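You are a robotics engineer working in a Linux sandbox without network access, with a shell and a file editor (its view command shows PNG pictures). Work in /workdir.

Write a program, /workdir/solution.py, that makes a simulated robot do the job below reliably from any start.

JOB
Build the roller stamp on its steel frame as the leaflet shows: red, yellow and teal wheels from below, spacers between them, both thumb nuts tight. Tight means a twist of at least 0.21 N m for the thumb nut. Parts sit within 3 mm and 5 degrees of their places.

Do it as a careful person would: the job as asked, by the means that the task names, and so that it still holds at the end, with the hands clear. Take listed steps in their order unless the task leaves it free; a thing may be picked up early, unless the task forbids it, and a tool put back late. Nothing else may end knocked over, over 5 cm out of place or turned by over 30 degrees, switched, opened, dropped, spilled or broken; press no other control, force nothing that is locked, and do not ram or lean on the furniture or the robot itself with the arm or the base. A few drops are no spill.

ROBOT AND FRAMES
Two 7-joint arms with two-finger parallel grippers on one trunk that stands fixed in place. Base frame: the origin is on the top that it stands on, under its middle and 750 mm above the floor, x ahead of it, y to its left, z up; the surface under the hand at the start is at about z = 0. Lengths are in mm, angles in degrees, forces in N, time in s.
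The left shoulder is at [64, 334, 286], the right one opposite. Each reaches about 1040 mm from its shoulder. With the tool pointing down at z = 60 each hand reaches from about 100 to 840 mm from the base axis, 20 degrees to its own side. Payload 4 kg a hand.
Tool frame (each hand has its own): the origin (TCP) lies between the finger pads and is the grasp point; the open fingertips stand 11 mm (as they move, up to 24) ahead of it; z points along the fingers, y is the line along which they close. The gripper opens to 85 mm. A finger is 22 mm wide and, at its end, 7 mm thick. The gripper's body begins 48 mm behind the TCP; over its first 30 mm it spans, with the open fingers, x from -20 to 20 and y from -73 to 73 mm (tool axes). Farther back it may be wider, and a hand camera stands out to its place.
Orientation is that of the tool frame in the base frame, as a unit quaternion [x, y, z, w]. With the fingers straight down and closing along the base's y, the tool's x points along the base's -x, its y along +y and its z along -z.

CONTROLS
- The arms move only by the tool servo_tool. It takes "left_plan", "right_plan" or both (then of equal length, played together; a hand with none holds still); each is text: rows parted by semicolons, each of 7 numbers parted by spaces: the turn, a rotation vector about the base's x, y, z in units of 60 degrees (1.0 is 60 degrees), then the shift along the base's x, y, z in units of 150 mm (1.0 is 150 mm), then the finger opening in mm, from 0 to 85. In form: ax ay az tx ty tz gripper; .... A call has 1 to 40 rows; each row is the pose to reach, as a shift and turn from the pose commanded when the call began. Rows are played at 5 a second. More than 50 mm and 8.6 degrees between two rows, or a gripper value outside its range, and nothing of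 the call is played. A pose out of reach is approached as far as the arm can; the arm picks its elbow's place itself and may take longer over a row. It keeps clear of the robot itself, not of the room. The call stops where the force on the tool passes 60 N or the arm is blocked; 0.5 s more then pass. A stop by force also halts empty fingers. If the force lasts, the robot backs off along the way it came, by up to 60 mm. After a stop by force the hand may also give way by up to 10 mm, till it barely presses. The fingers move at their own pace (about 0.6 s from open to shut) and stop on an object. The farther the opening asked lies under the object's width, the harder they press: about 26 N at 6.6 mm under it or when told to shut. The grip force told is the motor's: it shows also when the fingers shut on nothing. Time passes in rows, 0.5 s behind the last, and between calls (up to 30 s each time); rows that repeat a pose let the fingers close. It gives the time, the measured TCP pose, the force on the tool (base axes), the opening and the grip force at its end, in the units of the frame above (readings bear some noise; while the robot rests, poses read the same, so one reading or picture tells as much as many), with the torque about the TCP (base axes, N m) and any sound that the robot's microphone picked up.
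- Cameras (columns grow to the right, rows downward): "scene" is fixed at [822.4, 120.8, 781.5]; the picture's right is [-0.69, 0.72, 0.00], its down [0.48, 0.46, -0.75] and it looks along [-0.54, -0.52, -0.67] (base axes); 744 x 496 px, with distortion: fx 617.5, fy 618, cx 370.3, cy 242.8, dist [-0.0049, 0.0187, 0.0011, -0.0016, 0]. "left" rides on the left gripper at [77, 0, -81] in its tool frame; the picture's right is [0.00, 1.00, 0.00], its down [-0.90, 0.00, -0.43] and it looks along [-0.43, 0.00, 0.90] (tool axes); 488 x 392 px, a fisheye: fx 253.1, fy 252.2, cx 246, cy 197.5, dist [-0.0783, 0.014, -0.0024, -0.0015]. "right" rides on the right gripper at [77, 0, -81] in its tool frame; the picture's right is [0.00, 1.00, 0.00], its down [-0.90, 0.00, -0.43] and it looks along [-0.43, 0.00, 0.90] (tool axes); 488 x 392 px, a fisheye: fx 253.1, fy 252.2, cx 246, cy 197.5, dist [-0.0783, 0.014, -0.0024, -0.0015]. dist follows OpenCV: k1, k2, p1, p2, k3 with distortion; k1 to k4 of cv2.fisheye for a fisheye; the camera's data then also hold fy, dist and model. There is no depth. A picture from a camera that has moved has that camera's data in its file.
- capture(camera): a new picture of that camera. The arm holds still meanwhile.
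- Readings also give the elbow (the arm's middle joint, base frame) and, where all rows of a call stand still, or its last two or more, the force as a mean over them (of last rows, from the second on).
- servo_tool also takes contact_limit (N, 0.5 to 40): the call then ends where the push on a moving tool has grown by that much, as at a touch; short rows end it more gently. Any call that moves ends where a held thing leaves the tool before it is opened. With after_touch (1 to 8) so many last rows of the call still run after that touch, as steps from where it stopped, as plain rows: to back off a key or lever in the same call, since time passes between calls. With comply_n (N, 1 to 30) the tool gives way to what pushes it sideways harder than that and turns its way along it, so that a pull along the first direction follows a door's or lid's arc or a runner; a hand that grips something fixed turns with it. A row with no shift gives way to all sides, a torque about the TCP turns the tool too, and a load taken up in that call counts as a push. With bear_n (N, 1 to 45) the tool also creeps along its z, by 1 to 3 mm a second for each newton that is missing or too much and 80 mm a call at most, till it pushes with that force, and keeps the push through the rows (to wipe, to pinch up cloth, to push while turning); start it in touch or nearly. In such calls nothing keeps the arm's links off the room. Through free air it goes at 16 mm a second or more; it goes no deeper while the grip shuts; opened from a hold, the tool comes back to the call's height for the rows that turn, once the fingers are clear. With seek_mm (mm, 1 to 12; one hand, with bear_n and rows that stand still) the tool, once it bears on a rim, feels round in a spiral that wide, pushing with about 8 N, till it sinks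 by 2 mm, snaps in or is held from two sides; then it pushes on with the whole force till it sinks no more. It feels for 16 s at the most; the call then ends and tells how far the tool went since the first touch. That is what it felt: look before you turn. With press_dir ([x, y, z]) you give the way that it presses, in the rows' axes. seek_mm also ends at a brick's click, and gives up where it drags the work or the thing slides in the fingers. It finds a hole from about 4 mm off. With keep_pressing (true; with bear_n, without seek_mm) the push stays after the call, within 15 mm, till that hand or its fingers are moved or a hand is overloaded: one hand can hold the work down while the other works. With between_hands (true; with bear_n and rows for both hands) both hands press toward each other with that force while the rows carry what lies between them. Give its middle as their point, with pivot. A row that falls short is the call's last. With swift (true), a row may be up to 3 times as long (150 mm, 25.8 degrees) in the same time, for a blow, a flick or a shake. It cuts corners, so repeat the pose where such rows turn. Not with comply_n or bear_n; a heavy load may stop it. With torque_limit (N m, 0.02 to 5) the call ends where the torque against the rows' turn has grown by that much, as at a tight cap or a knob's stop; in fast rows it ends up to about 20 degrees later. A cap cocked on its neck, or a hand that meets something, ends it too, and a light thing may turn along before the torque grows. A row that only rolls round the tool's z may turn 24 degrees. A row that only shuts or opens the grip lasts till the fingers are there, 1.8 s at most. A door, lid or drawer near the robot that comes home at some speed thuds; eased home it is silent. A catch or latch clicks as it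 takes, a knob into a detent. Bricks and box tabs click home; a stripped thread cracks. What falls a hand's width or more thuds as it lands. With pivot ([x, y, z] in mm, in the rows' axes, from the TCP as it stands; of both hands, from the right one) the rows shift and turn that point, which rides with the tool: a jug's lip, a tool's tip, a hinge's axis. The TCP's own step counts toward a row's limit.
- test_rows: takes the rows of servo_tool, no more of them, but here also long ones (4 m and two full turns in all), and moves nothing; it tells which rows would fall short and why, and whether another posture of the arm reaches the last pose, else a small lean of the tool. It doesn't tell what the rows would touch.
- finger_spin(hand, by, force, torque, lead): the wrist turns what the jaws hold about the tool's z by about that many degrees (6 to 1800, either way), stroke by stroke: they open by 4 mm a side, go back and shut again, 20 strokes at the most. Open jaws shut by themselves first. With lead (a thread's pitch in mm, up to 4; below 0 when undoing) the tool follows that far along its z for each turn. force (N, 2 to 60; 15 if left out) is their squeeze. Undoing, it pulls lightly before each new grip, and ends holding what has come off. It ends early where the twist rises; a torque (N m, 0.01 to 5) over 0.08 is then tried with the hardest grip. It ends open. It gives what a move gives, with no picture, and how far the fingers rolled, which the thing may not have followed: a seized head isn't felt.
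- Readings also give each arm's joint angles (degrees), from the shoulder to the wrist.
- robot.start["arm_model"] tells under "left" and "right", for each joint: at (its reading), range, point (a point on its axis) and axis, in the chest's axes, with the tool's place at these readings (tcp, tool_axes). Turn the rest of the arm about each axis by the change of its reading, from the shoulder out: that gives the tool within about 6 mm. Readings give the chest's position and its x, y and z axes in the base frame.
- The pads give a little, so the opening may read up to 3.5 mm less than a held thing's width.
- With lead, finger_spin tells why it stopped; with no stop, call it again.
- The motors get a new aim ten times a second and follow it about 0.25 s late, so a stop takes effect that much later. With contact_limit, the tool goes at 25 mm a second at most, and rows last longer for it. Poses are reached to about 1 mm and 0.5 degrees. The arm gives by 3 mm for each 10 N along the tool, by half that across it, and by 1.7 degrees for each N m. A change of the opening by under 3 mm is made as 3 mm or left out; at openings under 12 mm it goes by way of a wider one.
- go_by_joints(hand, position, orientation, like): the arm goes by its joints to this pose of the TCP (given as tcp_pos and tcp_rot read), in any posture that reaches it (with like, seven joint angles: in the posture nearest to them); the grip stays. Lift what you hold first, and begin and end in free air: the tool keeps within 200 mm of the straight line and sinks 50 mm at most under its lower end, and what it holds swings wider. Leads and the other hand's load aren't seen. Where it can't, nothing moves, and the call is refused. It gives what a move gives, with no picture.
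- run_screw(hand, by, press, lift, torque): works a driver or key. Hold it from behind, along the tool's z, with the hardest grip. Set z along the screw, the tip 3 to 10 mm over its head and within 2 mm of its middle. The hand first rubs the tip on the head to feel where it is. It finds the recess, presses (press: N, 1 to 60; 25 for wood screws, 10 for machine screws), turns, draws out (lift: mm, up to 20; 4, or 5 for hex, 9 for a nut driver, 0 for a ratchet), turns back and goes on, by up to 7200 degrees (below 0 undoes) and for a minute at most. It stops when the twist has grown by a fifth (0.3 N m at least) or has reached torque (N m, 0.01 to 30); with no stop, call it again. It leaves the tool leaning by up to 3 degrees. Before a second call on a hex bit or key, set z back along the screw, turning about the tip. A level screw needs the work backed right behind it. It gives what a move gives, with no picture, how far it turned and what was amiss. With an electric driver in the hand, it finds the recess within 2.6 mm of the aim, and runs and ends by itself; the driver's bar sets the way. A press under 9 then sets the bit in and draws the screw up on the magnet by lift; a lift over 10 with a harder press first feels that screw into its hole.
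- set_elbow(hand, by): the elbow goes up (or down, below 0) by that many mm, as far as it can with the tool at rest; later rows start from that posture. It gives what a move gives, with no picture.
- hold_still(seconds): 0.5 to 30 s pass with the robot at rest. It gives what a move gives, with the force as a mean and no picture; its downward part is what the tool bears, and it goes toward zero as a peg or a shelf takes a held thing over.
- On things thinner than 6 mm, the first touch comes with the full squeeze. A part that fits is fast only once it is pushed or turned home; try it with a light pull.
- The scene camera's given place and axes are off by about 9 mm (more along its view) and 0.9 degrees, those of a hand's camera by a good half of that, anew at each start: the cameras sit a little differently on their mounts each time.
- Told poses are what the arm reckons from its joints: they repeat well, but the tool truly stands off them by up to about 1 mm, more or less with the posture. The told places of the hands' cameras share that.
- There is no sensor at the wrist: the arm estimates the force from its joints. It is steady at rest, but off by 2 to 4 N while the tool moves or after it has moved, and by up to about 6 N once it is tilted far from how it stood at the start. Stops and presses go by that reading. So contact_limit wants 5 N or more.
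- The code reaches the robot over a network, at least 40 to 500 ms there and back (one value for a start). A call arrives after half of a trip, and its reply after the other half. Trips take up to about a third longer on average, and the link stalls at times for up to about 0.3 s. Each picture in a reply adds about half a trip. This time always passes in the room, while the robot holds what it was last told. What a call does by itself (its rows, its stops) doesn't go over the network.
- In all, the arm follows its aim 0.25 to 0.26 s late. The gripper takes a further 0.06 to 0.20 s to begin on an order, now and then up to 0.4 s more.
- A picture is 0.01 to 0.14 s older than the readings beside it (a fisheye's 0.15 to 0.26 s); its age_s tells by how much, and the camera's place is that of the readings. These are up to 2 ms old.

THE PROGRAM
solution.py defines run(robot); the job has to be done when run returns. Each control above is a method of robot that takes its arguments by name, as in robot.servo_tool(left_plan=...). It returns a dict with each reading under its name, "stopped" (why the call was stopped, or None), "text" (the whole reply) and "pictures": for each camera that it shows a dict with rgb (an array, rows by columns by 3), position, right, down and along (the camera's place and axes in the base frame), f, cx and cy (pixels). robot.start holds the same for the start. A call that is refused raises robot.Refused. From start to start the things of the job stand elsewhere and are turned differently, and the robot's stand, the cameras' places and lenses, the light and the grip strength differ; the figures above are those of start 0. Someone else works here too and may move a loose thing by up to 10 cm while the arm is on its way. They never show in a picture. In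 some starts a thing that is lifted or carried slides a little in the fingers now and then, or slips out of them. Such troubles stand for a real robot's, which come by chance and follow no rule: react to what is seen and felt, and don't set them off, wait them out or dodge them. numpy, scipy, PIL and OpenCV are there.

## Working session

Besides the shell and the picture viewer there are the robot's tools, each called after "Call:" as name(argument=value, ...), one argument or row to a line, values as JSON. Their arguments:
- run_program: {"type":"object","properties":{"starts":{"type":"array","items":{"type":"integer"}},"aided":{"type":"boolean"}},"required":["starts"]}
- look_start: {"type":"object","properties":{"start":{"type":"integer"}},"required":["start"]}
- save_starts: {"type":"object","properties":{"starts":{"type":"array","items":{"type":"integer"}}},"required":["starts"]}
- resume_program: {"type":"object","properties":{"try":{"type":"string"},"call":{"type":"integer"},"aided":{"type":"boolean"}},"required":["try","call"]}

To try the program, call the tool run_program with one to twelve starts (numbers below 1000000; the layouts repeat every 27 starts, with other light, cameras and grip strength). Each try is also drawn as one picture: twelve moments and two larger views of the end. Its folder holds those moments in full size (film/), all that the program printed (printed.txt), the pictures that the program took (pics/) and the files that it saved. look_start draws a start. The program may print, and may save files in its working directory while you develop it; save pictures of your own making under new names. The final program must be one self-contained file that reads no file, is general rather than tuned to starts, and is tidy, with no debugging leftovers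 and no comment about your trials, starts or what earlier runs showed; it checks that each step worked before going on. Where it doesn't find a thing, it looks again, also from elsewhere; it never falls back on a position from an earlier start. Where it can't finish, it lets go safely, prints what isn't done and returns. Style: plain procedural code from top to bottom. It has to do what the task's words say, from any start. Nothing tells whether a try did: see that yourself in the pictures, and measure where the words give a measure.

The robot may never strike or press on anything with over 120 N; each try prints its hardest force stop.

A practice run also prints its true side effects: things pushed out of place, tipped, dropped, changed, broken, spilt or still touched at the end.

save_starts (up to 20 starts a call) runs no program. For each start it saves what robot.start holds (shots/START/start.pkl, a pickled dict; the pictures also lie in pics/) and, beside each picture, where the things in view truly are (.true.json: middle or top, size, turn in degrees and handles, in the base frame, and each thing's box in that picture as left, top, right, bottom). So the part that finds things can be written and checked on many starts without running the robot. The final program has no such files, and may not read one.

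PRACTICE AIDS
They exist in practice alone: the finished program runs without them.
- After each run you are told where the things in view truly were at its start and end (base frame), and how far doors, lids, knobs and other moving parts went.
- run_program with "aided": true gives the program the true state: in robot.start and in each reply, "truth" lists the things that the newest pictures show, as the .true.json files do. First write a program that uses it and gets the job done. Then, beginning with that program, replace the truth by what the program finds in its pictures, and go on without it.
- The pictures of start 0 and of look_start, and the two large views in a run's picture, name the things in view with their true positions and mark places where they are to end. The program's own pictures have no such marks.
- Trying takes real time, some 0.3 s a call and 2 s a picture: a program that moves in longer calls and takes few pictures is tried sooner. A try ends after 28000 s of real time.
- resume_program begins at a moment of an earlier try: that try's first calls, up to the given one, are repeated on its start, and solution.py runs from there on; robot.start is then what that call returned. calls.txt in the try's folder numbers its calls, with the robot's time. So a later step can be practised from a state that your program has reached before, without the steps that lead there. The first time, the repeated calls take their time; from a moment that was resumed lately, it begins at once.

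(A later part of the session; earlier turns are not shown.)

Call:
run_program(
  starts=[81,82,83,84,85,86,87,88,89,90,91,92],
  aided=true,
)

```text
start 81: the program ran to its end; ended at 1261 s after 548 calls; force stops 0; side effects: none; picture: runs/031_start81/film.png
truly, at the start (base frame, mm): roller frame middle [168.0, -327.0, 39.0], turned 84.0 degrees; red pattern wheel middle [224.0, -563.0, 14.0], turned -7.0 degrees; yellow pattern wheel middle [150.0, -674.0, 14.0], turned 68.0 degrees; teal pattern wheel middle [238.0, -662.0, 14.0], turned 18.0 degrees; spacer middle [327.0, -669.0, 13.0], turned -82.0 degrees; spacer middle [319.0, -607.0, 13.0], turned -82.0 degrees; ink roller middle [329.0, -562.0, 35.0], turned 26.0 degrees; roller handle middle [257.0, -232.0, 27.0], turned -97.0 degrees; cheek plate middle [145.0, -95.0, 20.0], turned 92.0 degrees; thumb nut middle [315.0, -128.0, 15.0], turned -88.0 degrees; thumb nut middle [318.0, -30.0, 15.0], turned 2.0 degrees; blue pattern wheel middle [137.0, -575.0, 14.0], turned 18.0 degrees; wheel board middle [231.0, -613.0, 4.0], turned 98.0 degrees; leaflet middle [-63.0, -690.0, 133.0], turned 84.0 degrees; handle board middle [225.0, -91.0, 9.0], turned 92.0 degrees
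truly, at the end (base frame, mm): roller frame middle [323.0, -344.0, 39.0], turned 78.0 degrees; red pattern wheel middle [312.0, -397.0, 11.0], turned 88.0 degrees; yellow pattern wheel middle [312.0, -397.0, 32.0], turned 42.0 degrees; teal pattern wheel middle [312.0, -397.0, 53.0], turned 37.0 degrees; ink roller middle [320.0, -357.0, 32.0], turned -151.0 degrees; roller handle middle [338.0, -264.0, 32.0], turned 80.0 degrees; cheek plate middle [323.0, -344.0, 62.0], turned 78.0 degrees; thumb nut middle [334.0, -287.0, 73.0], turned -51.0 degrees; thumb nut middle [312.0, -397.0, 72.0], turned 4.0 degrees; wheel board middle [231.0, -613.0, 4.0], turned 98.0 degrees; blue pattern wheel middle [137.0, -575.0, 14.0], turned 18.0 degrees; leaflet middle [-63.0, -690.0, 133.0], turned 84.0 degrees; napkin middle [159.0, 188.0, 20.0], its own corners [[187.0, 268.0, 0.0], [286.0, 162.0, 0.0], [122.0, 57.0, 0.0], [19.0, 144.0, 0.0]], 36% lying open
The roller stamp is built and both thumb nuts are tight.

start 82: the program ran to its end; ended at 1132 s after 540 calls; force stops 0; side effects: none; picture: runs/031_start82/film.png
truly, at the start (base frame, mm): roller frame middle [207.0, -381.0, 39.0], turned 96.0 degrees; red pattern wheel middle [222.0, -547.0, 14.0], turned -8.0 degrees; yellow pattern wheel middle [108.0, -639.0, 14.0], turned 47.0 degrees; teal pattern wheel middle [194.0, -658.0, 14.0], turned -3.0 degrees; spacer middle [260.0, -704.0, 13.0], turned -42.0 degrees; spacer middle [290.0, -635.0, 13.0], turned -103.0 degrees; ink roller middle [305.0, -569.0, 35.0], turned -103.0 degrees; roller handle middle [187.0, -134.0, 35.0], turned -97.0 degrees; cheek plate middle [121.0, -86.0, 20.0], turned 87.0 degrees; thumb nut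 middle [289.0, -119.0, 15.0], turned -105.0 degrees; thumb nut middle [290.0, -54.0, 15.0], turned -93.0 degrees; wheel board middle [205.0, -610.0, 4.0], turned 77.0 degrees; blue pattern wheel middle [130.0, -542.0, 14.0], turned -3.0 degrees; leaflet middle [-87.0, -656.0, 133.0], turned 85.0 degrees; handle board middle [201.0, -90.0, 9.0], turned 87.0 degrees
truly, at the end (base frame, mm): roller frame middle [324.0, -343.0, 39.0], turned 91.0 degrees; red pattern wheel middle [325.0, -397.0, 11.0], turned -8.0 degrees; yellow pattern wheel middle [326.0, -397.0, 32.0], turned 121.0 degrees; teal pattern wheel middle [326.0, -397.0, 53.0], turned 73.0 degrees; ink roller middle [325.0, -357.0, 32.0], turned 110.0 degrees; roller handle middle [323.0, -262.0, 32.0], turned 91.0 degrees; cheek plate middle [324.0, -343.0, 62.0], turned 91.0 degrees; thumb nut middle [323.0, -285.0, 73.0], turned -79.0 degrees; thumb nut middle [325.0, -397.0, 72.0], turned -124.0 degrees; wheel board middle [205.0, -610.0, 4.0], turned 77.0 degrees; blue pattern wheel middle [130.0, -542.0, 14.0], turned -3.0 degrees; leaflet middle [-87.0, -656.0, 133.0], turned 85.0 degrees; napkin middle [159.0, 188.0, 20.0], its own corners [[187.0, 268.0, 0.0], [286.0, 162.0, 0.0], [122.0, 57.0, 0.0], [19.0, 144.0, 0.0]], 36% lying open
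The roller stamp is built and both thumb nuts are tight.

start 83: the program ran to its end; ended at 1140 s after 546 calls; force stops 0; side effects: none; picture: runs/031_start83/film.png
truly, at the start (base frame, mm): roller frame middle [228.0, -360.0, 39.0], turned 101.0 degrees; red pattern wheel middle [199.0, -607.0, 14.0], turned -142.0 degrees; yellow pattern wheel middle [133.0, -704.0, 14.0], turned 68.0 degrees; teal pattern wheel middle [220.0, -692.0, 14.0], turned 18.0 degrees; spacer middle [297.0, -678.0, 13.0], turned -113.0 degrees; spacer middle [301.0, -636.0, 13.0], turned -82.0 degrees; ink roller middle [291.0, -568.0, 35.0], turned -82.0 degrees; roller handle middle [94.0, -189.0, 27.0], turned 95.0 degrees; cheek plate middle [142.0, -88.0, 20.0], turned 88.0 degrees; thumb nut middle [290.0, -129.0, 15.0], turned 72.0 degrees; thumb nut middle [311.0, -52.0, 15.0], turned -92.0 degrees; handle board middle [222.0, -90.0, 9.0], turned 88.0 degrees; blue pattern wheel middle [119.0, -605.0, 14.0], turned 18.0 degrees; wheel board middle [213.0, -642.0, 4.0], turned 98.0 degrees; leaflet middle [-125.0, -606.0, 133.0], turned 98.0 degrees; napkin middle [159.0, 188.0, 20.0], its own corners [[187.0, 268.0, 0.0], [286.0, 162.0, 0.0], [122.0, 57.0, 0.0], [19.0, 144.0, 0.0]], 36% lying open
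truly, at the end (base frame, mm): roller frame middle [325.0, -341.0, 39.0], turned 91.0 degrees; red pattern wheel middle [326.0, -395.0, 11.0], turned -157.0 degrees; yellow pattern wheel middle [326.0, -395.0, 32.0], turned 39.0 degrees; teal pattern wheel middle [326.0, -395.0, 53.0], turned -27.0 degrees; roller handle middle [323.0, -260.0, 32.0], turned 91.0 degrees; cheek plate middle [325.0, -342.0, 62.0], turned 91.0 degrees; thumb nut middle [324.0, -283.0, 73.0], turned 46.0 degrees; thumb nut middle [326.0, -395.0, 72.0], turned -100.0 degrees; wheel board middle [213.0, -642.0, 4.0], turned 98.0 degrees; blue pattern wheel middle [119.0, -605.0, 14.0], turned 18.0 degrees; napkin middle [159.0, 188.0, 20.0], its own corners [[187.0, 268.0, 0.0], [286.0, 162.0, 0.0], [122.0, 57.0, 0.0], [19.0, 144.0, 0.0]], 36% lying open; leaflet middle [-125.0, -606.0, 133.0], turned 98.0 degrees
The roller stamp is built and both thumb nuts are tight.

start 84: the program ran to its end; ended at 1118 s after 509 calls; force stops 0; side effects: none; picture: runs/031_start84/film.png
truly, at the start (base frame, mm): roller frame middle [223.0, -334.0, 39.0], turned 114.0 degrees; red pattern wheel middle [216.0, -521.0, 14.0], turned -9.0 degrees; yellow pattern wheel middle [127.0, -627.0, 14.0], turned -3.0 degrees; teal pattern wheel middle [227.0, -640.0, 14.0], turned 11.0 degrees; spacer middle [316.0, -630.0, 13.0], turned -84.0 degrees; spacer middle [309.0, -568.0, 13.0], turned -84.0 degrees; ink roller middle [303.0, -501.0, 35.0], turned -84.0 degrees; roller handle middle [241.0, -163.0, 35.0], turned 78.0 degrees; cheek plate middle [149.0, -107.0, 20.0], turned 87.0 degrees; thumb nut middle [315.0, -154.0, 15.0], turned -93.0 degrees; thumb nut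 middle [318.0, -75.0, 15.0], turned -93.0 degrees; handle board middle [229.0, -110.0, 9.0], turned 87.0 degrees; wheel board middle [221.0, -571.0, 4.0], turned 96.0 degrees; blue pattern wheel middle [129.0, -530.0, 14.0], turned 16.0 degrees; leaflet middle [-142.0, -627.0, 133.0], turned 80.0 degrees
truly, at the end (base frame, mm): roller frame middle [326.0, -341.0, 39.0], turned 90.0 degrees; red pattern wheel middle [326.0, -395.0, 11.0], turned 36.0 degrees; yellow pattern wheel middle [326.0, -395.0, 32.0], turned 73.0 degrees; teal pattern wheel middle [326.0, -395.0, 53.0], turned 71.0 degrees; ink roller middle [326.0, -355.0, 32.0], turned 6.0 degrees; roller handle middle [325.0, -260.0, 32.0], turned 91.0 degrees; cheek plate middle [327.0, -341.0, 62.0], turned 90.0 degrees; thumb nut middle [326.0, -283.0, 73.0], turned 102.0 degrees; thumb nut middle [326.0, -395.0, 72.0], turned -114.0 degrees; wheel board middle [221.0, -571.0, 4.0], turned 96.0 degrees; blue pattern wheel middle [129.0, -530.0, 14.0], turned 16.0 degrees; napkin middle [159.0, 188.0, 20.0], its own corners [[187.0, 268.0, 0.0], [286.0, 162.0, 0.0], [122.0, 57.0, 0.0], [19.0, 144.0, 0.0]], 36% lying open; leaflet middle [-142.0, -627.0, 133.0], turned 80.0 degrees
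The roller stamp is built and both thumb nuts are tight.

start 85: the program ran to its end; ended at 1110 s after 540 calls; force stops 0; side effects: none; picture: runs/031_start85/film.png
truly, at the start (base frame, mm): roller frame middle [160.0, -346.0, 39.0], turned 87.0 degrees; red pattern wheel middle [229.0, -588.0, 14.0], turned 1.0 degrees; yellow pattern wheel middle [164.0, -690.0, 14.0], turned 123.0 degrees; teal pattern wheel middle [257.0, -684.0, 14.0], turned 26.0 degrees; spacer middle [338.0, -661.0, 13.0], turned 75.0 degrees; spacer middle [329.0, -618.0, 13.0], turned -74.0 degrees; ink roller middle [317.0, -563.0, 35.0], turned 141.0 degrees; roller handle middle [260.0, -118.0, 35.0], turned 74.0 degrees; cheek plate middle [179.0, -94.0, 20.0], turned 74.0 degrees; thumb nut middle [329.0, -179.0, 15.0], turned -106.0 degrees; thumb nut middle [351.0, -102.0, 15.0], turned -106.0 degrees; wheel board middle [243.0, -636.0, 4.0], turned 106.0 degrees; blue pattern wheel middle [144.0, -613.0, 14.0], turned 26.0 degrees; leaflet middle [-127.0, -693.0, 133.0], turned 98.0 degrees; handle board middle [255.0, -116.0, 9.0], turned 74.0 degrees
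truly, at the end (base frame, mm): roller frame middle [323.0, -367.0, 39.0], turned 88.0 degrees; red pattern wheel middle [322.0, -421.0, 11.0], turned -46.0 degrees; yellow pattern wheel middle [322.0, -421.0, 32.0], turned -118.0 degrees; teal pattern wheel middle [322.0, -421.0, 53.0], turned 56.0 degrees; roller handle middle [325.0, -286.0, 32.0], turned 89.0 degrees; cheek plate middle [324.0, -367.0, 62.0], turned 89.0 degrees; thumb nut middle [325.0, -309.0, 73.0], turned 148.0 degrees; thumb nut middle [322.0, -421.0, 72.0], turned -102.0 degrees; wheel board middle [243.0, -636.0, 4.0], turned 106.0 degrees; blue pattern wheel middle [144.0, -613.0, 14.0], turned 26.0 degrees; napkin middle [159.0, 188.0, 20.0], its own corners [[187.0, 268.0, 0.0], [286.0, 162.0, 0.0], [122.0, 57.0, 0.0], [19.0, 144.0, 0.0]], 36% lying open; leaflet middle [-127.0, -693.0, 133.0], turned 98.0 degrees
The roller stamp is built and both thumb nuts are tight.

start 86: the program ran to its end; ended at 1258 s after 575 calls; force stops 0; side effects: none; picture: runs/031_start86/film.png
truly, at the start (base frame, mm): roller frame middle [180.0, -341.0, 39.0], turned 59.0 degrees; red pattern wheel middle [258.0, -515.0, 14.0], turned 157.0 degrees; yellow pattern wheel middle [156.0, -602.0, 14.0], turned 57.0 degrees; teal pattern wheel middle [244.0, -606.0, 14.0], turned 7.0 degrees; spacer middle [331.0, -629.0, 13.0], turned -93.0 degrees; spacer middle [347.0, -573.0, 13.0], turned -157.0 degrees; ink roller middle [342.0, -524.0, 35.0], turned 170.0 degrees; roller handle middle [337.0, -209.0, 27.0], turned -1.0 degrees; cheek plate middle [185.0, -77.0, 20.0], turned 92.0 degrees; thumb nut middle [354.0, -112.0, 15.0], turned -88.0 degrees; thumb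 nut middle [362.0, -25.0, 15.0], turned -84.0 degrees; wheel board middle [246.0, -556.0, 4.0], turned 87.0 degrees; blue pattern wheel middle [161.0, -502.0, 14.0], turned 7.0 degrees; handle board middle [265.0, -75.0, 9.0], turned 92.0 degrees
truly, at the end (base frame, mm): roller frame middle [329.0, -342.0, 39.0], turned 90.0 degrees; red pattern wheel middle [329.0, -396.0, 11.0], turned 140.0 degrees; yellow pattern wheel middle [329.0, -396.0, 32.0], turned 177.0 degrees; teal pattern wheel middle [329.0, -396.0, 53.0], turned -24.0 degrees; ink roller middle [329.0, -356.0, 32.0], turned -39.0 degrees; roller handle middle [327.0, -262.0, 32.0], turned 92.0 degrees; cheek plate middle [329.0, -343.0, 62.0], turned 90.0 degrees; thumb nut middle [329.0, -284.0, 73.0], turned -142.0 degrees; thumb nut middle [329.0, -396.0, 72.0], turned 178.0 degrees; wheel board middle [246.0, -556.0, 4.0], turned 87.0 degrees; blue pattern wheel middle [161.0, -502.0, 14.0], turned 7.0 degrees; leaflet middle [-70.0, -671.0, 133.0], turned 83.0 degrees; napkin middle [159.0, 188.0, 20.0], its own corners [[187.0, 268.0, 0.0], [286.0, 162.0, 0.0], [122.0, 57.0, 0.0], [19.0, 144.0, 0.0]], 36% lying open
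The roller stamp is built and both thumb nuts are tight.

start 87: the program ran to its end; ended at 1124 s after 536 calls; force stops 0; side effects: none; picture: runs/031_start87/film.png
truly, at the start (base frame, mm): roller frame middle [180.0, -350.0, 39.0], turned 70.0 degrees; red pattern wheel middle [246.0, -533.0, 14.0], turned 0.0 degrees; yellow pattern wheel middle [186.0, -652.0, 14.0], turned 75.0 degrees; teal pattern wheel middle [271.0, -630.0, 14.0], turned 25.0 degrees; spacer middle [361.0, -625.0, 13.0], turned -75.0 degrees; spacer middle [331.0, -574.0, 13.0], turned -102.0 degrees; ink roller middle [328.0, -499.0, 35.0], turned -75.0 degrees; roller handle middle [253.0, -212.0, 27.0], turned -6.0 degrees; cheek plate middle [159.0, -76.0, 20.0], turned 88.0 degrees; thumb nut middle [309.0, -111.0, 15.0], turned -91.0 degrees; thumb nut middle [328.0, -41.0, 15.0], turned -92.0 degrees; wheel board middle [258.0, -581.0, 4.0], turned 105.0 degrees; blue pattern wheel middle [160.0, -555.0, 14.0], turned 25.0 degrees; handle board middle [239.0, -78.0, 9.0], turned 88.0 degrees
truly, at the end (base frame, mm): roller frame middle [324.0, -343.0, 39.0], turned 89.0 degrees; red pattern wheel middle [324.0, -397.0, 11.0], turned -31.0 degrees; yellow pattern wheel middle [323.0, -397.0, 32.0], turned 29.0 degrees; teal pattern wheel middle [323.0, -397.0, 53.0], turned 114.0 degrees; roller handle middle [325.0, -262.0, 32.0], turned 89.0 degrees; cheek plate middle [324.0, -343.0, 62.0], turned 89.0 degrees; thumb nut middle [325.0, -285.0, 73.0], turned -171.0 degrees; thumb nut middle [324.0, -397.0, 72.0], turned -146.0 degrees; ink dauber middle [367.0, 430.0, 26.0], turned -90.0 degrees; square printing block middle [300.0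, 425.0, 23.0], turned -86.0 degrees; violet fabric ink bottle middle [230.0, 428.0, 31.0], turned 80.0 degrees; wheel board middle [258.0, -581.0, 4.0], turned 105.0 degrees; blue pattern wheel middle [160.0, -555.0, 14.0], turned 25.0 degrees; round printing block middle [160.0, 430.0, 23.0], turned -90.0 degrees; green fabric ink bottle middle [92.0, 425.0, 31.0], turned 80.0 degrees; napkin middle [159.0, 188.0, 20.0], its own corners [[187.0, 268.0, 0.0], [286.0, 162.0, 0.0], [122.0, 57.0, 0.0], [19.0, 144.0, 0.0]], 36% lying open
The roller stamp is built and both thumb nuts are tight.

start 88: the program ran to its end; ended at 1242 s after 527 calls; force stops 0; side effects: none; picture: runs/031_start88/film.png
truly, at the start (base frame, mm): roller frame middle [177.0, -355.0, 39.0], turned 109.0 degrees; red pattern wheel middle [220.0, -510.0, 14.0], turned -15.0 degrees; yellow pattern wheel middle [119.0, -622.0, 14.0], turned -162.0 degrees; teal pattern wheel middle [208.0, -605.0, 14.0], turned 159.0 degrees; spacer middle [309.0, -627.0, 13.0], turned -90.0 degrees; spacer middle [308.0, -565.0, 13.0], turned -90.0 degrees; ink roller middle [308.0, -497.0, 35.0], turned -90.0 degrees; roller handle middle [361.0, -200.0, 27.0], turned -97.0 degrees; cheek plate middle [142.0, -90.0, 20.0], turned 84.0 degrees; thumb nut middle [305.0, -137.0, 15.0], turned 4.0 degrees; thumb nut middle [313.0, -67.0, 15.0], turned -96.0 degrees; wheel board middle [220.0, -560.0, 4.0], turned 90.0 degrees; blue pattern wheel middle [132.0, -510.0, 14.0], turned 10.0 degrees; handle board middle [222.0, -98.0, 9.0], turned 84.0 degrees
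truly, at the end (base frame, mm): roller frame middle [324.0, -341.0, 39.0], turned 90.0 degrees; red pattern wheel middle [324.0, -395.0, 11.0], turned -75.0 degrees; yellow pattern wheel middle [324.0, -395.0, 32.0], turned -164.0 degrees; teal pattern wheel middle [324.0, -395.0, 53.0], turned -142.0 degrees; ink roller middle [324.0, -354.0, 32.0], turned 45.0 degrees; roller handle middle [323.0, -261.0, 32.0], turned 91.0 degrees; cheek plate middle [324.0, -342.0, 62.0], turned 90.0 degrees; thumb nut middle [324.0, -283.0, 73.0], turned -35.0 degrees; thumb nut middle [323.0, -395.0, 72.0], turned -143.0 degrees; ink dauber middle [367.0, 430.0, 26.0], turned -90.0 degrees; square printing block middle [300.0, 425.0, 23.0], turned -86.0 degrees; violet fabric ink bottle middle [230.0, 428.0, 31.0], turned 80.0 degrees; wheel board middle [220.0, -560.0, 4.0], turned 90.0 degrees; round printing block middle [160.0, 430.0, 23.0], turned -90.0 degrees; blue pattern wheel middle [132.0, -510.0, 14.0], turned 10.0 degrees; green fabric ink bottle middle [92.0, 425.0, 31.0], turned 80.0 degrees
The roller stamp is built and both thumb nuts are tight.

start 89: the program ran to its end; ended at 2130 s after 1191 calls; force stops 0; side effects: none; picture: runs/031_start89/film.png
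truly, at the start (base frame, mm): roller frame middle [195.0, -349.0, 39.0], turned 87.0 degrees; red pattern wheel middle [238.0, -550.0, 14.0], turned -6.0 degrees; yellow pattern wheel middle [166.0, -663.0, 14.0], turned 69.0 degrees; teal pattern wheel middle [253.0, -649.0, 14.0], turned 19.0 degrees; spacer middle [343.0, -653.0, 13.0], turned -81.0 degrees; spacer middle [333.0, -592.0, 13.0], turned -81.0 degrees; ink roller middle [316.0, -539.0, 35.0], turned 130.0 degrees; roller handle middle [81.0, -186.0, 14.0], turned -98.0 degrees; cheek plate middle [181.0, -81.0, 20.0], turned 84.0 degrees; thumb nut middle [335.0, -129.0, 15.0], turned -117.0 degrees; thumb nut middle [352.0, -59.0, 15.0], turned -96.0 degrees; blue pattern wheel middle [151.0, -564.0, 14.0], turned 19.0 degrees; wheel board middle [246.0, -600.0, 4.0], turned 99.0 degrees; handle board middle [260.0, -89.0, 9.0], turned 84.0 degrees; leaflet middle [-136.0, -622.0, 133.0], turned 80.0 degrees
truly, at the end (base frame, mm): roller frame middle [326.0, -345.0, 39.0], turned 90.0 degrees; red pattern wheel middle [326.0, -398.0, 11.0], turned -51.0 degrees; yellow pattern wheel middle [325.0, -398.0, 32.0], turned 159.0 degrees; teal pattern wheel middle [325.0, -398.0, 53.0], turned 79.0 degrees; ink roller middle [325.0, -358.0, 32.0], turned 11.0 degrees; roller handle middle [310.0, -639.0, 22.0], turned 0.0 degrees; cheek plate middle [181.0, -81.0, 20.0], turned 84.0 degrees; thumb nut middle [335.0, -129.0, 15.0], turned -117.0 degrees; thumb nut middle [352.0, -59.0, 15.0], turned -96.0 degrees; wheel board middle [246.0, -600.0, 4.0], turned 99.0 degrees; blue pattern wheel middle [151.0, -564.0, 14.0], turned 19.0 degrees; napkin middle [159.0, 188.0, 20.0], its own corners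 [[187.0, 268.0, 0.0], [286.0, 162.0, 0.0], [122.0, 57.0, 0.0], [19.0, 144.0, 0.0]], 36% lying open; leaflet middle [-136.0, -622.0, 133.0], turned 80.0 degrees
Giving up, as it keeps going wrong. Not done:

start 90: the program ran to its end; ended at 1092 s after 515 calls; force stops 0; side effects: none; picture: runs/031_start90/film.png
truly, at the start (base frame, mm): roller frame middle [179.0, -354.0, 39.0], turned 107.0 degrees; red pattern wheel middle [255.0, -575.0, 14.0], turned -38.0 degrees; yellow pattern wheel middle [134.0, -632.0, 14.0], turned 37.0 degrees; teal pattern wheel middle [215.0, -667.0, 14.0], turned -13.0 degrees; spacer middle [289.0, -718.0, 13.0], turned -113.0 degrees; spacer middle [313.0, -661.0, 13.0], turned -113.0 degrees; ink roller middle [340.0, -598.0, 35.0], turned -113.0 degrees; roller handle middle [261.0, -155.0, 35.0], turned -87.0 degrees; cheek plate middle [182.0, -88.0, 20.0], turned 79.0 degrees; thumb nut middle [339.0, -160.0, 15.0], turned -101.0 degrees; thumb nut middle [368.0, -94.0, 15.0], turned -19.0 degrees; leaflet middle [-68.0, -624.0, 133.0], turned 88.0 degrees; blue pattern wheel middle [174.0, -540.0, 14.0], turned -13.0 degrees; wheel board middle [235.0, -621.0, 4.0], turned 67.0 degrees; handle board middle [260.0, -103.0, 9.0], turned 79.0 degrees
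truly, at the end (base frame, mm): roller frame middle [319.0, -352.0, 39.0], turned 81.0 degrees; red pattern wheel middle [311.0, -405.0, 11.0], turned -111.0 degrees; yellow pattern wheel middle [311.0, -405.0, 32.0], turned 103.0 degrees; teal pattern wheel middle [311.0, -405.0, 53.0], turned 75.0 degrees; roller handle middle [332.0, -271.0, 32.0], turned 80.0 degrees; cheek plate middle [319.0, -352.0, 62.0], turned 80.0 degrees; thumb nut middle [328.0, -294.0, 73.0], turned -22.0 degrees; thumb nut middle [311.0, -405.0, 72.0], turned -161.0 degrees; wheel board middle [235.0, -621.0, 4.0], turned 67.0 degrees; blue pattern wheel middle [174.0, -540.0, 14.0], turned -13.0 degrees; leaflet middle [-68.0, -624.0, 133.0], turned 88.0 degrees; napkin middle [159.0, 188.0, 20.0], its own corners [[187.0, 268.0, 0.0], [286.0, 162.0, 0.0], [122.0, 57.0, 0.0], [19.0, 144.0, 0.0]], 36% lying open
The roller stamp is built and both thumb nuts are tight.

start 91: the program ran to its end; ended at 1217 s after 585 calls; force stops 0; side effects: none; picture: runs/031_start91/film.png
truly, at the start (base frame, mm): roller frame middle [216.0, -358.0, 39.0], turned 79.0 degrees; red pattern wheel middle [292.0, -513.0, 14.0], turned -48.0 degrees; yellow pattern wheel middle [190.0, -620.0, 14.0], turned 62.0 degrees; teal pattern wheel middle [278.0, -617.0, 14.0], turned 12.0 degrees; spacer middle [366.0, -631.0, 13.0], turned -88.0 degrees; spacer middle [364.0, -569.0, 13.0], turned -88.0 degrees; ink roller middle [361.0, -501.0, 35.0], turned -88.0 degrees; roller handle middle [235.0, -174.0, 35.0], turned 91.0 degrees; cheek plate middle [174.0, -120.0, 20.0], turned 90.0 degrees; thumb nut middle [361.0, -172.0, 15.0], turned -115.0 degrees; thumb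 nut middle [349.0, -95.0, 15.0], turned -162.0 degrees; leaflet middle [-66.0, -680.0, 133.0], turned 108.0 degrees; wheel board middle [276.0, -567.0, 4.0], turned 92.0 degrees; blue pattern wheel middle [186.0, -520.0, 14.0], turned 12.0 degrees; handle board middle [254.0, -121.0, 9.0], turned 90.0 degrees
truly, at the end (base frame, mm): roller frame middle [330.0, -362.0, 39.0], turned 88.0 degrees; red pattern wheel middle [329.0, -416.0, 11.0], turned -77.0 degrees; yellow pattern wheel middle [328.0, -416.0, 32.0], turned -179.0 degrees; teal pattern wheel middle [329.0, -416.0, 53.0], turned -18.0 degrees; roller handle middle [332.0, -282.0, 32.0], turned 89.0 degrees; cheek plate middle [331.0, -363.0, 62.0], turned 88.0 degrees; thumb nut middle [332.0, -304.0, 73.0], turned 157.0 degrees; thumb nut middle [328.0, -416.0, 72.0], turned 70.0 degrees; wheel board middle [276.0, -567.0, 4.0], turned 92.0 degrees; blue pattern wheel middle [186.0, -520.0, 14.0], turned 12.0 degrees; leaflet middle [-66.0, -680.0, 133.0], turned 108.0 degrees; napkin middle [159.0, 188.0, 20.0], its own corners [[187.0, 268.0, 0.0], [286.0, 162.0, 0.0], [122.0, 57.0, 0.0], [19.0, 144.0, 0.0]], 36% lying open
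The roller stamp is built and both thumb nuts are tight.

start 92: the program ran to its end; ended at 1160 s after 582 calls; force stops 0; side effects: none; picture: runs/031_start92/film.png
truly, at the start (base frame, mm): roller frame middle [187.0, -309.0, 39.0], turned 62.0 degrees; red pattern wheel middle [261.0, -575.0, 14.0], turned -42.0 degrees; yellow pattern wheel middle [137.0, -623.0, 14.0], turned 33.0 degrees; teal pattern wheel middle [215.0, -664.0, 14.0], turned -17.0 degrees; spacer middle [265.0, -730.0, 13.0], turned 170.0 degrees; spacer middle [314.0, -665.0, 13.0], turned -117.0 degrees; ink roller middle [345.0, -605.0, 35.0], turned -117.0 degrees; roller handle middle [304.0, -226.0, 26.0], turned -70.0 degrees; cheek plate middle [182.0, -91.0, 20.0], turned 97.0 degrees; thumb nut middle [353.0, -111.0, 15.0], turned -83.0 degrees; thumb nut middle [344.0, -32.0, 15.0], turned -83.0 degrees; handle board middle [261.0, -81.0, 9.0], turned 97.0 degrees; leaflet middle [-136.0, -687.0, 133.0], turned 90.0 degrees; blue pattern wheel middle [183.0, -535.0, 14.0], turned -17.0 degrees; wheel board middle [238.0, -619.0, 4.0], turned 63.0 degrees; napkin middle [159.0, 188.0, 20.0], its own corners [[187.0, 268.0, 0.0], [286.0, 162.0, 0.0], [122.0, 57.0, 0.0], [19.0, 144.0, 0.0]], 36% lying open
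truly, at the end (base frame, mm): roller frame middle [325.0, -343.0, 39.0], turned 89.0 degrees; red pattern wheel middle [324.0, -397.0, 11.0], turned -46.0 degrees; yellow pattern wheel middle [323.0, -397.0, 32.0], turned 60.0 degrees; teal pattern wheel middle [323.0, -397.0, 53.0], turned 41.0 degrees; ink roller middle [325.0, -357.0, 32.0], turned 120.0 degrees; roller handle middle [325.0, -262.0, 32.0], turned 90.0 degrees; cheek plate middle [325.0, -343.0, 62.0], turned 90.0 degrees; thumb nut middle [326.0, -285.0, 73.0], turned -137.0 degrees; thumb nut middle [324.0, -397.0, 72.0], turned -155.0 degrees; wheel board middle [238.0, -619.0, 4.0], turned 63.0 degrees; blue pattern wheel middle [183.0, -535.0, 14.0], turned -17.0 degrees; napkin middle [159.0, 188.0, 20.0], its own corners [[187.0, 268.0, 0.0], [286.0, 162.0, 0.0], [122.0, 57.0, 0.0], [19.0, 144.0, 0.0]], 36% lying open; leaflet middle [-136.0, -687.0, 133.0], turned 90.0 degrees
The roller stamp is built and both thumb nuts are tight.
```

```bash
cd /workdir; cat /tmp/t18.out; dev/ev $(ls runs | grep ^031); for r in runs/031_start8[1-4]; do grep -h finger_spin $r/log.txt | sed -E 's/.*finger_spin right \{([^}]*)\}.*Q \[[^]]*\]/\1/' | cut -c1-260; echo; done
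```

```text
030_start69 784 thumb nut None None
030_start77 752 thumb nut q 0.41 at [ 318. -499.    7.] [  48. -436.   -8.    0.    0.]
75 of 77 time 12.7 q [0.59 0.74 0.83 0.87]
81 | 41:put frameL; 58:replan redR; 262:put handleL; real 1802 cpu 120
82 | 44:put frameL; 46:GRIPERR [-0.2  2.9  1.5]; 166:replan spacerR; 186:slid spacerR 1.0/-4.0/0°; 188:slid spacerR 0.1/-3.1/0°; real 1765 cpu 105
83 | 41:put frameL; 43:slid frameL 1.5/0.0/0°; 261:put handleL; real 1767 cpu 117
84 | 40:put frameL; 271:!the left arm fell short of its aim(handleL); real 1660 cpu 114
85 | 41:put frameR; real 1761 cpu 104
86 | 40:put handleL; 65:put frameL; real 1769 cpu 117
87 | 37:put handleL; 62:put frameL; real 1758 cpu 117
88 | 40:put handleR; 66:put frameL; real 1797 cpu 116
89 | 39:put frameL(redR); 94:put redR; 204:GRIPERR [-0.6 -3.  -0.6]; 258:slid spacerR 0.8/-4.3/-1°; 370:put handleL; 394:put handleR; 418:put handleR; 780:slid handleR -0.1/2.0/-0°(handleR); 879:put handleR(handleR); 1004:put handleR(handleR); 1190:GAVE UP it keeps going wrong; real 1859 cpu 572
90 | 42:put frameL; 44:slid frameL 0.9/1.9/2°; 295:slid plateR 0.0/4.1/-4°; real 1712 cpu 106
91 | 43:put frameL(spacerR); 225:slid tealR -1.3/4.0/-2°; 348:put plateR(plateR); real 1780 cpu 129
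92 | 43:put handleL; 68:put frameL; real 1771 cpu 115
'by': 1800, 'lead': 1.25, 'torque': 0.36  fingers rolled: 1030.0 | strokes: 6
'by': 1800, 'lead': 1.25, 'torque': 0.36  fingers rolled: 1030.0 | strokes: 6
'by': 400, 'lead': 1.25, 'torque': 0.36 the twist at the wrist rose to the torque asked for fingers rolled: 160.0 | strokes: 3
'by': 1800, 'lead': 1.25, 'torque': 0.36  fingers rolled: 1030.0 | strokes: 6
'by': 1800, 'lead': 1.25, 'torque': 0.36  fingers rolled: 1030.0 | strokes: 6
'by': 400, 'lead': 1.25, 'torque': 0.36 it turns too hard, or the strokes slip, at about 0.17 N m fingers rolled: 131.0 | strokes: 3
'by': 400, 'lead': 1.25, 'torque': 0.31 the twist at the wrist rose to the torque asked for fingers rolled: 56.0 | strokes: 2
'by': 400, 'lead': 1.25, 'torque': 0.31 the twist at the wrist rose to the torque asked for fingers rolled: 32.0 | strokes: 2
'by': 400, 'lead': 1.25, 'torque': 0.31 the twist at the wrist rose to the torque asked for fingers rolled: 1.0 | strokes: 2

'by': 1800, 'lead': 1.25, 'torque': 0.36  fingers rolled: 1030.0 | strokes: 6
'by': 1800, 'lead': 1.25, 'torque': 0.36  fingers rolled: 1030.0 | strokes: 6
'by': 400, 'lead': 1.25, 'torque': 0.36 the twist at the wrist rose to the torque asked for fingers rolled: 186.0 | strokes: 3
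'by': 1800, 'lead': 1.25, 'torque': 0.36  fingers rolled: 1030.0 | strokes: 6
'by': 1800, 'lead': 1.25, 'torque': 0.36  fingers rolled: 1030.0 | strokes: 6
'by': 1800, 'lead': 1.25, 'torque': 0.36 it turns too hard, or the strokes slip, at about 0.23 N m fingers rolled: 157.0 | strokes: 3
'by': 400, 'lead': 1.25, 'torque': 0.31 the twist at the wrist rose to the torque asked for fingers rolled: 48.0 | strokes: 2
'by': 400, 'lead': 1.25, 'torque': 0.31 the twist at the wrist rose to the torque asked for fingers rolled: 11.0 | strokes: 2
'by': 400, 'lead': 1.25, 'torque': 0.31 the twist at the wrist rose to the torque asked for fingers rolled: 48.0 | strokes: 2

'by': 1800, 'lead': 1.25, 'torque': 0.36  fingers rolled: 1030.0 | strokes: 6
'by': 1800, 'lead': 1.25, 'torque': 0.36  fingers rolled: 1030.0 | strokes: 6
'by': 400, 'lead': 1.25, 'torque': 0.36 the twist at the wrist rose to the torque asked for fingers rolled: 169.0 | strokes: 3
'by': 1800, 'lead': 1.25, 'torque': 0.36  fingers rolled: 1030.0 | strokes: 6
'by': 1800, 'lead': 1.25, 'torque': 0.36  fingers rolled: 1030.0 | strokes: 6
'by': 400, 'lead': 1.25, 'torque': 0.36 the twist at the wrist rose to the torque asked for fingers rolled: 204.0 | strokes: 3
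'by': 400, 'lead': 1.25, 'torque': 0.36 the twist at the wrist rose to the torque asked for fingers rolled: 22.0 | strokes: 2
'by': 400, 'lead': 1.25, 'torque': 0.36 the twist at the wrist rose to the torque asked for fingers rolled: 12.0 | strokes: 2

'by': 1800, 'lead': 1.25, 'torque': 0.36  fingers rolled: 1030.0 | strokes: 6
'by': 1800, 'lead': 1.25, 'torque': 0.36  fingers rolled: 1030.0 | strokes: 6
'by': 400, 'lead': 1.25, 'torque': 0.36 the twist at the wrist rose to the torque asked for fingers rolled: 186.0 | strokes: 3
'by': 1800, 'lead': 1.25, 'torque': 0.36  fingers rolled: 1030.0 | strokes: 6
'by': 1800, 'lead': 1.25, 'torque': 0.36  fingers rolled: 1030.0 | strokes: 6
'by': 400, 'lead': 1.25, 'torque': 0.36 the twist at the wrist rose to the torque asked for fingers rolled: 163.0 | strokes: 3
'by': 400, 'lead': 1.25, 'torque': 0.36 the twist at the wrist rose to the torque asked for fingers rolled: 11.0 | strokes: 2
'by': 400, 'lead': 1.25, 'torque': 0.36 the twist at the wrist rose to the torque asked for fingers rolled: 2.0 | strokes: 2
```

```bash
cd /workdir; cat dev/lg; dev/lg 031_start89 350 900 210 | grep -v "firm\|   \. servo" | head -120
```

```text
#!/bin/bash
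# dev/lg run [from] [to] : compact log
awk -v a=${2:-0} -v b=${3:-99999} '$1+0>=a && $1+0<=b' runs/$1/log.txt | grep -v "follow True [3-9]" | sed -e 's/ stopped in row \([0-9]*\) ([a-z]* hand): touch.*/ touch \1/; s/  */ /g; s/ dyaw 0.0//; s/ tilt 0\/0//; s/ tilt 0.0//; s/\[ /[/g; s/ Q \[[^]]*\]//; s/servo_tool //; s/contact_limit/cl/' | cut -c1-${4:-170}
 351 536 follow True 2 frame [326.6 -345.2 0. ] yaw 89.4 q 0.70 m 0.58 n 793 ERR [0.6 -0.2 0. ] dyaw -0.6
 351 536 follow True 2 ink roller [326. -358.5 32.6] yaw 89.7 q 0.84 m 0.74 n 219 ERR [1. -0.5 0.6]
 351 536 slow work_at 8
 351 536 ==== WORK add_part (('handle', 42.0, 32.25, 78),)
 351 536 slow move_aside 10
 351 536 TAKE handle left cost 0.63 grip 0.00 w 54 pick [-87. 487. 55. -0. 38. 191.] place [-61. 434. 63. 0. 33. 209.] at [270. -40. 22.]
 358 564 follow True 1 handle [84.9 -146.1 14. ] yaw -98.3 tilt 90.0 q 0.72 m 0.66 n 150 ERR [-1.7 1.3 -0. ] dyaw -0.3 tilt 90/90
 363 571 follow True 1 handle [84.6 -145.8 14. ] yaw -98.1 tilt 90.0 q 0.51 m 0.47 n 148 ERR [-1.9 1.6 -0. ] dyaw -0.1 tilt 90/90
 370 582 took True 54.4 [0.1 1.6 0.8]
 370 582 PUT left [270. -40. 22.] -90
 372 584 grip True [-0.1 -0.1 -0. ] [-0. -0. -0.] ERR [-2.1 0.4 0.1] dyaw -0.3 tilt 90/90
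 378 593 follow True 2 handle [270.4 -39.6 22. ] yaw -89.6 tilt 90.0 q 0.66 m 0.55 n 290 ERR [-2.3 0.4 -0. ] dyaw 0.4 tilt 90/90
 378 593 slow move_aside 11
 378 593 TAKE handle right cost 0.34 grip 0.00 w 54 pick [53. 351. 63. 0. 23. 143.] place [-47. 303. 63. -0. 17. 73.] at [270. -544. 22.]
 385 618 follow True 1 handle [273.6 -40.3 22. ] yaw -89.4 tilt 90.0 q 0.60 m 0.56 n 150 ERR [1. -0.3 0. ] dyaw 0.6 tilt 90/90
 388 624 follow True 1 handle [273.3 -40.8 22. ] yaw -89.5 tilt 90.0 q 0.42 m 0.39 n 145 ERR [0.7 -0.8 0. ] dyaw 0.5 tilt 90/90
 394 633 took True 54.8 [0.8 0.6 0.4]
 394 633 PUT right [270. -544. 22.] -120
 396 637 grip True [-0.2 0. -0. ] [-0. -0. 0.] ERR [0. -1.6 0.1] dyaw 0.6 tilt 90/90
 402 646 follow True 2 handle [270.1 -544. 22. ] yaw -119.6 tilt 90.0 q 0.61 m 0.52 n 263 ERR [-0.2 -1.9 0. ] dyaw 0.4 tilt 90/90
 402 646 slow move_aside 10
 402 646 TAKE handle right cost 0.00 grip 0.00 w 54 pick [-47. 303. 63. 0. 17. 72.] place [-52. 356. 63. 0. 23. 278.] at [270. -616. 22.]
 408 662 follow True 1 handle [270.3 -543.9 22. ] yaw -119.8 tilt 90.0 q 0.67 m 0.62 n 150 ERR [-0.1 -1.8 0. ] dyaw 0.2 tilt 90/90
 411 668 follow True 1 handle [270.1 -543.7 22. ] yaw -119.7 tilt 90.0 q 0.50 m 0.47 n 145 ERR [-0.2 -1.6 0. ] dyaw 0.3 tilt 90/90
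 418 678 took True 54.4 [1.1 0.1 -0.1]
 418 678 PUT right [270. -616. 22.] 30
 421 686 grip True [-0. 0.3 -0. ] [-0. 0. 0.] ERR [0.7 -0.1 0.4] dyaw -0.4 tilt 90/90
 427 695 follow True 2 handle [269.6 -615.6 22. ] yaw 30.6 tilt 90.0 q 0.61 m 0.52 n 262 ERR [0.2 0.2 0. ] dyaw 0.6 tilt 90/90
 427 695 slow move_aside 9
 427 695 TAKE handle right cost 0.00 grip 0.00 w 54 pick [-52. 355. 63. -0. 23. 277.] place [-47. 303. 63. -0. 17. 73.] at [270. -544. 22.]
 432 709 follow True 1 handle [269.7 -615.6 22. ] yaw 30.6 tilt 90.0 q 0.72 m 0.67 n 150 ERR [0.2 0.2 0. ] dyaw 0.6 tilt 90/90
 434 713 follow True 1 handle [269.6 -615.2 22. ] yaw 30.6 tilt 90.0 q 0.58 m 0.53 n 145 ERR [0.2 0.6 0. ] dyaw 0.6 tilt 90/90
 441 723 took True 54.8 [-0.2 1.1 -0.4]
 441 723 PUT right [270. -544. 22.] -120
 444 731 grip True [0.1 -0.3 -0. ] [-0. -0. 0.] ERR [0.3 -2.4 0.3] dyaw 0.8 tilt 90/90
 450 739 follow True 2 handle [270.1 -543.6 22. ] yaw -120.0 tilt 90.0 q 0.61 m 0.52 n 261 ERR [0.6 -1.4 0. ] tilt 90/90
 450 739 slow move_aside 10
 450 739 TAKE handle right cost 0.00 grip 0.00 w 54 pick [-47. 302. 63. -0. 17. 73.] place [-52. 356. 63. 0. 23. 278.] at [270. -616. 22.]
 455 754 follow True 1 handle [270.2 -543.5 22. ] yaw -120.0 tilt 90.0 q 0.70 m 0.64 n 150 ERR [0.7 -1.2 0. ] tilt 90/90
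 457 758 follow True 1 handle [270.1 -543.5 22. ] yaw -120.4 tilt 90.0 q 0.50 m 0.46 n 147 ERR [0.4 -1.1 0. ] dyaw -0.4 tilt 90/90
 461 765 took True 54.4 [0.1 0.3 -0.3]
 461 765 PUT right [270. -616. 22.] 30
 464 773 grip True [0. 0.3 -0. ] [-0. 0. 0.] ERR [0.9 -0.2 -0.3] dyaw 0.3 tilt 90/90
 470 782 follow True 2 handle [269.6 -615.8 22. ] yaw 30.3 tilt 90.0 q 0.65 m 0.56 n 261 ERR [0.3 0.9 0. ] dyaw 0.3 tilt 90/90
 470 782 slow move_aside 9
 470 782 TAKE handle right cost 0.00 grip 0.00 w 54 pick [-52. 356. 63. 0. 23. 278.] place [-47. 303. 63. -0. 17. 73.] at [270. -544. 22.]
 475 796 follow True 1 handle [269.6 -615.9 22. ] yaw 30.2 tilt 90.0 q 0.74 m 0.68 n 150 ERR [0.3 0.7 0. ] dyaw 0.2 tilt 90/90
 480 803 follow True 1 handle [269.9 -615.7 22. ] yaw 30.3 tilt 90.0 q 0.58 m 0.54 n 145 ERR [0.6 1. 0. ] dyaw 0.3 tilt 90/90
 484 810 took True 54.8 [-0.2 0.6 0. ]
 484 810 PUT right [270. -544. 22.] -120
 487 819 grip True [-0.1 -0.1 -0. ] [0. -0. -0.] ERR [-0.2 -1.2 -0.5] dyaw 0.2 tilt 90/90
 493 827 follow True 2 handle [269.4 -544.2 22. ] yaw -120.1 tilt 90.0 q 0.61 m 0.52 n 261 ERR [-0.2 -1.9 0. ] dyaw -0.1 tilt 90/90
 493 827 slow move_aside 9
 493 827 TAKE handle right cost 0.00 grip 0.00 w 54 pick [-47. 302. 63. 0. 17. 73.] place [-52. 356. 63. 0. 23. 278.] at [270. -616. 22.]
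 498 841 follow True 1 handle [269.6 -544. 22. ] yaw -119.9 tilt 90.0 q 0.67 m 0.62 n 150 ERR [0.1 -1.8 0. ] dyaw 0.1 tilt 90/90
 503 848 follow True 1 handle [269.9 -544. 22. ] yaw -120.0 tilt 90.0 q 0.46 m 0.42 n 145 ERR [0.5 -1.8 0. ] tilt 90/90
 507 855 took True 54.8 [-0.1 0.7 0.3]
 507 855 PUT right [270. -616. 22.] 30
 510 864 grip True [-0. 0.3 -0. ] [-0. 0. 0.] ERR [0.2 0. -0.7] dyaw 0.1 tilt 90/90
 516 872 follow True 2 handle [269.4 -615.9 22. ] yaw 30.5 tilt 90.0 q 0.59 m 0.51 n 261 ERR [0.1 0.9 -0. ] dyaw 0.5 tilt 90/90
 516 872 slow move_aside 9
 516 872 TAKE handle right cost 0.00 grip 0.00 w 54 pick [-52. 356. 63. -0. 23. 277.] place [-47. 303. 63. -0. 17. 73.] at [270. -544. 22.]
 521 886 follow True 1 handle [269.2 -616. 22. ] yaw 30.3 tilt 90.0 q 0.71 m 0.66 n 150 ERR [-0.1 0.7 0. ] dyaw 0.3 tilt 90/90
 523 890 follow True 1 handle [269.7 -615.6 22. ] yaw 30.3 tilt 90.0 q 0.51 m 0.47 n 145 ERR [0.4 1.1 0. ] dyaw 0.3 tilt 90/90
 530 900 took True 54.4 [-0.3 0.9 0.2]
 530 900 PUT right [270. -544. 22.] -120
 533 908 grip True [-0. -0.1 -0. ] [-0. -0. -0.] ERR [0.8 -1.9 0.3] dyaw -0.1 tilt 90/90
 539 916 follow True 2 handle [269.1 -543.3 22. ] yaw -120.0 tilt 90.0 q 0.63 m 0.54 n 260 ERR [-0.4 -2.1 0. ] dyaw -0.0 tilt 90/90
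 539 916 slow move_aside 8
 539 916 TAKE handle right cost 0.00 grip 0.00 w 54 pick [-47. 302. 63. 0. 17. 73.] place [-52. 356. 63. 0. 23. 278.] at [270. -616. 22.]
 544 929 follow True 1 handle [269.5 -543. 22. ] yaw -120.0 tilt 90.0 q 0.67 m 0.62 n 150 ERR [-0.1 -1.8 0. ] dyaw -0.0 tilt 90/90
 549 936 follow True 1 handle [269.6 -543.2 22. ] yaw -120.1 tilt 90.0 q 0.49 m 0.45 n 145 ERR [0.1 -1.9 0. ] dyaw -0.1 tilt 90/90
 556 946 took True 54.4 [-0.5 0.6 -0.8]
 556 946 PUT right [270. -616. 22.] 30
 559 955 grip True [0. 0.3 -0. ] [-0. 0. 0.] ERR [0.1 0. -0. ] dyaw -0.1 tilt 90/90
 565 963 follow True 2 handle [269.8 -615.8 22. ] yaw 30.5 tilt 90.0 q 0.64 m 0.55 n 258 ERR [0.4 1. 0. ] dyaw 0.5 tilt 90/90
 565 963 slow move_aside 8
 565 963 TAKE handle right cost 0.00 grip 0.00 w 54 pick [-52. 356. 63. -0. 23. 277.] place [-47. 303. 63. -0. 17. 73.] at [270. -544. 22.]
 570 976 follow True 1 handle [269.5 -615.8 22. ] yaw 30.5 tilt 90.0 q 0.70 m 0.65 n 150 ERR [0.1 1. 0. ] dyaw 0.5 tilt 90/90
 575 983 follow True 1 handle [269.7 -615.4 22. ] yaw 30.4 tilt 90.0 q 0.58 m 0.54 n 145 ERR [0.4 1.4 0. ] dyaw 0.4 tilt 90/90
 579 990 took True 54.4 [0.3 0.8 0.5]
 579 990 PUT right [270. -544. 22.] -120
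 582 998 grip True [0.1 -0.1 -0. ] [-0. -0. -0.] ERR [0.5 -1.8 0.2] dyaw 0.1 tilt 90/90
 588 1006 follow True 2 handle [269.6 -543.6 22. ] yaw -119.8 tilt 90.0 q 0.61 m 0.52 n 261 ERR [0.2 -1.4 0. ] dyaw 0.2 tilt 90/90
 588 1006 slow move_aside 8
 588 1006 TAKE handle right cost 0.00 grip 0.00 w 54 pick [-47. 302. 63. -0. 17. 72.] place [-52. 356. 63. 0. 23. 278.] at [270. -616. 22.]
 593 1018 follow True 1 handle [269.9 -543.6 22. ] yaw -119.7 tilt 90.0 q 0.65 m 0.60 n 150 ERR [0.6 -1.4 0. ] dyaw 0.3 tilt 90/90
 598 1026 follow True 1 handle [269.8 -543.4 22. ] yaw -120.0 tilt 90.0 q 0.52 m 0.48 n 147 ERR [0.3 -1.2 0. ] dyaw -0.0 tilt 90/90
 602 1033 took True 54.4 [-0.4 -0. 0.3]
 602 1033 PUT right [270. -616. 22.] 30
 605 1042 grip True [0. 0.4 -0. ] [-0. 0. 0.] ERR [1.3 0.3 -0.3] dyaw -0.0 tilt 90/90
 611 1050 follow True 2 handle [269.6 -615.6 22. ] yaw 30.2 tilt 90.0 q 0.66 m 0.56 n 261 ERR [0.3 1. 0. ] dyaw 0.2 tilt 90/90
 611 1050 TAKE handle right cost 0.00 grip 0.00 w 54 pick [-52. 355. 63. -0. 23. 278.] place [-47. 303. 63. -0. 17. 73.] at [270. -544. 22.]
 616 1062 follow True 1 handle [269.1 -615.9 22. ] yaw 30.3 tilt 90.0 q 0.68 m 0.63 n 150 ERR [-0.2 0.8 0. ] dyaw 0.3 tilt 90/90
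 621 1069 follow True 1 handle [269.1 -615.7 22. ] yaw 30.3 tilt 90.0 q 0.56 m 0.52 n 145 ERR [-0.2 0.9 0. ] dyaw 0.3 tilt 90/90
 628 1079 took True 54.8 [-1.3 0.9 0. ]
 628 1079 PUT right [270. -544. 22.] -120
 631 1088 grip True [0.2 -0.2 -0. ] [-0. -0. 0.] ERR [0.6 -2.3 -0.6] dyaw -0.2 tilt 90/89
 637 1097 follow True 2 handle [270.3 -543.3 22. ] yaw -119.4 tilt 90.0 q 0.60 m 0.51 n 261 ERR [0.2 -2.3 0. ] dyaw 0.6 tilt 90/90
 637 1097 slow move_aside 8
 637 1097 TAKE handle right cost 0.00 grip 0.00 w 54 pick [-47. 302. 63. -0. 17. 72.] place [-52. 356. 63. 0. 23. 278.] at [270. -616. 22.]
 642 1110 follow True 1 handle [270. -542.9 22. ] yaw -119.5 tilt 90.0 q 0.66 m 0.61 n 150 ERR [-0.2 -1.8 0. ] dyaw 0.5 tilt 90/90
 647 1117 follow True 1 handle [270.1 -543.1 22. ] yaw -119.9 tilt 90.0 q 0.48 m 0.44 n 147 ERR [-0.3 -1.9 0. ] dyaw 0.1 tilt 90/90
 654 1127 took True 54.4 [-0.2 0.3 0.2]
 654 1127 PUT right [270. -616. 22.] 30
 657 1136 grip True [-0.2 0.3 -0. ] [-0. 0. 0.] ERR [0. -0.7 0.1] dyaw -0.4 tilt 90/91
 659 1137 . right {'cl': 14} [278.2, -611.1, 44.4] F [0.0, -0.8, 4.1] w 54.4 touch 18
 660 1142 . right {'cl': 14} [278.9, -611.6, 44.3] F [0.1, -0.8, 4.2] w 54.4 touch 2
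 664 1146 follow True 2 handle [270.5 -615.4 22. ] yaw 30.3 tilt 90.0 q 0.69 m 0.59 n 268 ERR [0.1 1.2 0. ] dyaw 0.3 tilt 90/90
 664 1146 slow move_aside 8
 664 1146 TAKE handle right cost 0.00 grip 0.00 w 54 pick [-52. 356. 63. -0. 23. 278.] place [-47. 303. 63. -0. 17. 73.] at [270. -544. 22.]
 669 1158 follow True 1 handle [270. -615.6 22. ] yaw 30.2 tilt 90.0 q 0.70 m 0.65 n 150 ERR [-0.3 1. 0. ] dyaw 0.2 tilt 90/90
 674 1166 follow True 1 handle [270.3 -615.4 22. ] yaw 30.1 tilt 90.0 q 0.57 m 0.52 n 144 ERR [0.1 1.1 0. ] dyaw 0.1 tilt 90/90
 681 1176 took True 54.4 [0.2 0.7 0.7]
 681 1176 PUT right [270. -544. 22.] -120
 684 1184 grip True [-0.1 -0.1 -0. ] [-0. -0. 0.] ERR [0.7 -1.8 -0. ] dyaw 0.2 tilt 90/90
 690 1192 follow True 2 handle [269.9 -543.9 22. ] yaw -119.7 tilt 90.0 q 0.63 m 0.54 n 263 ERR [0.6 -1.8 0. ] dyaw 0.3 tilt 90/90
 690 1192 slow move_aside 8
 690 1192 TAKE handle right cost 0.00 grip 0.00 w 54 pick [-47. 303. 63. 0. 17. 72.] place [-52. 356. 63. 0. 23. 278.] at [270. -616. 22.]
 695 1205 follow True 1 handle [269.8 -543.7 22. ] yaw -119.9 tilt 90.0 q 0.65 m 0.60 n 150 ERR [0.3 -1.5 0. ] dyaw 0.1 tilt 90/90
```

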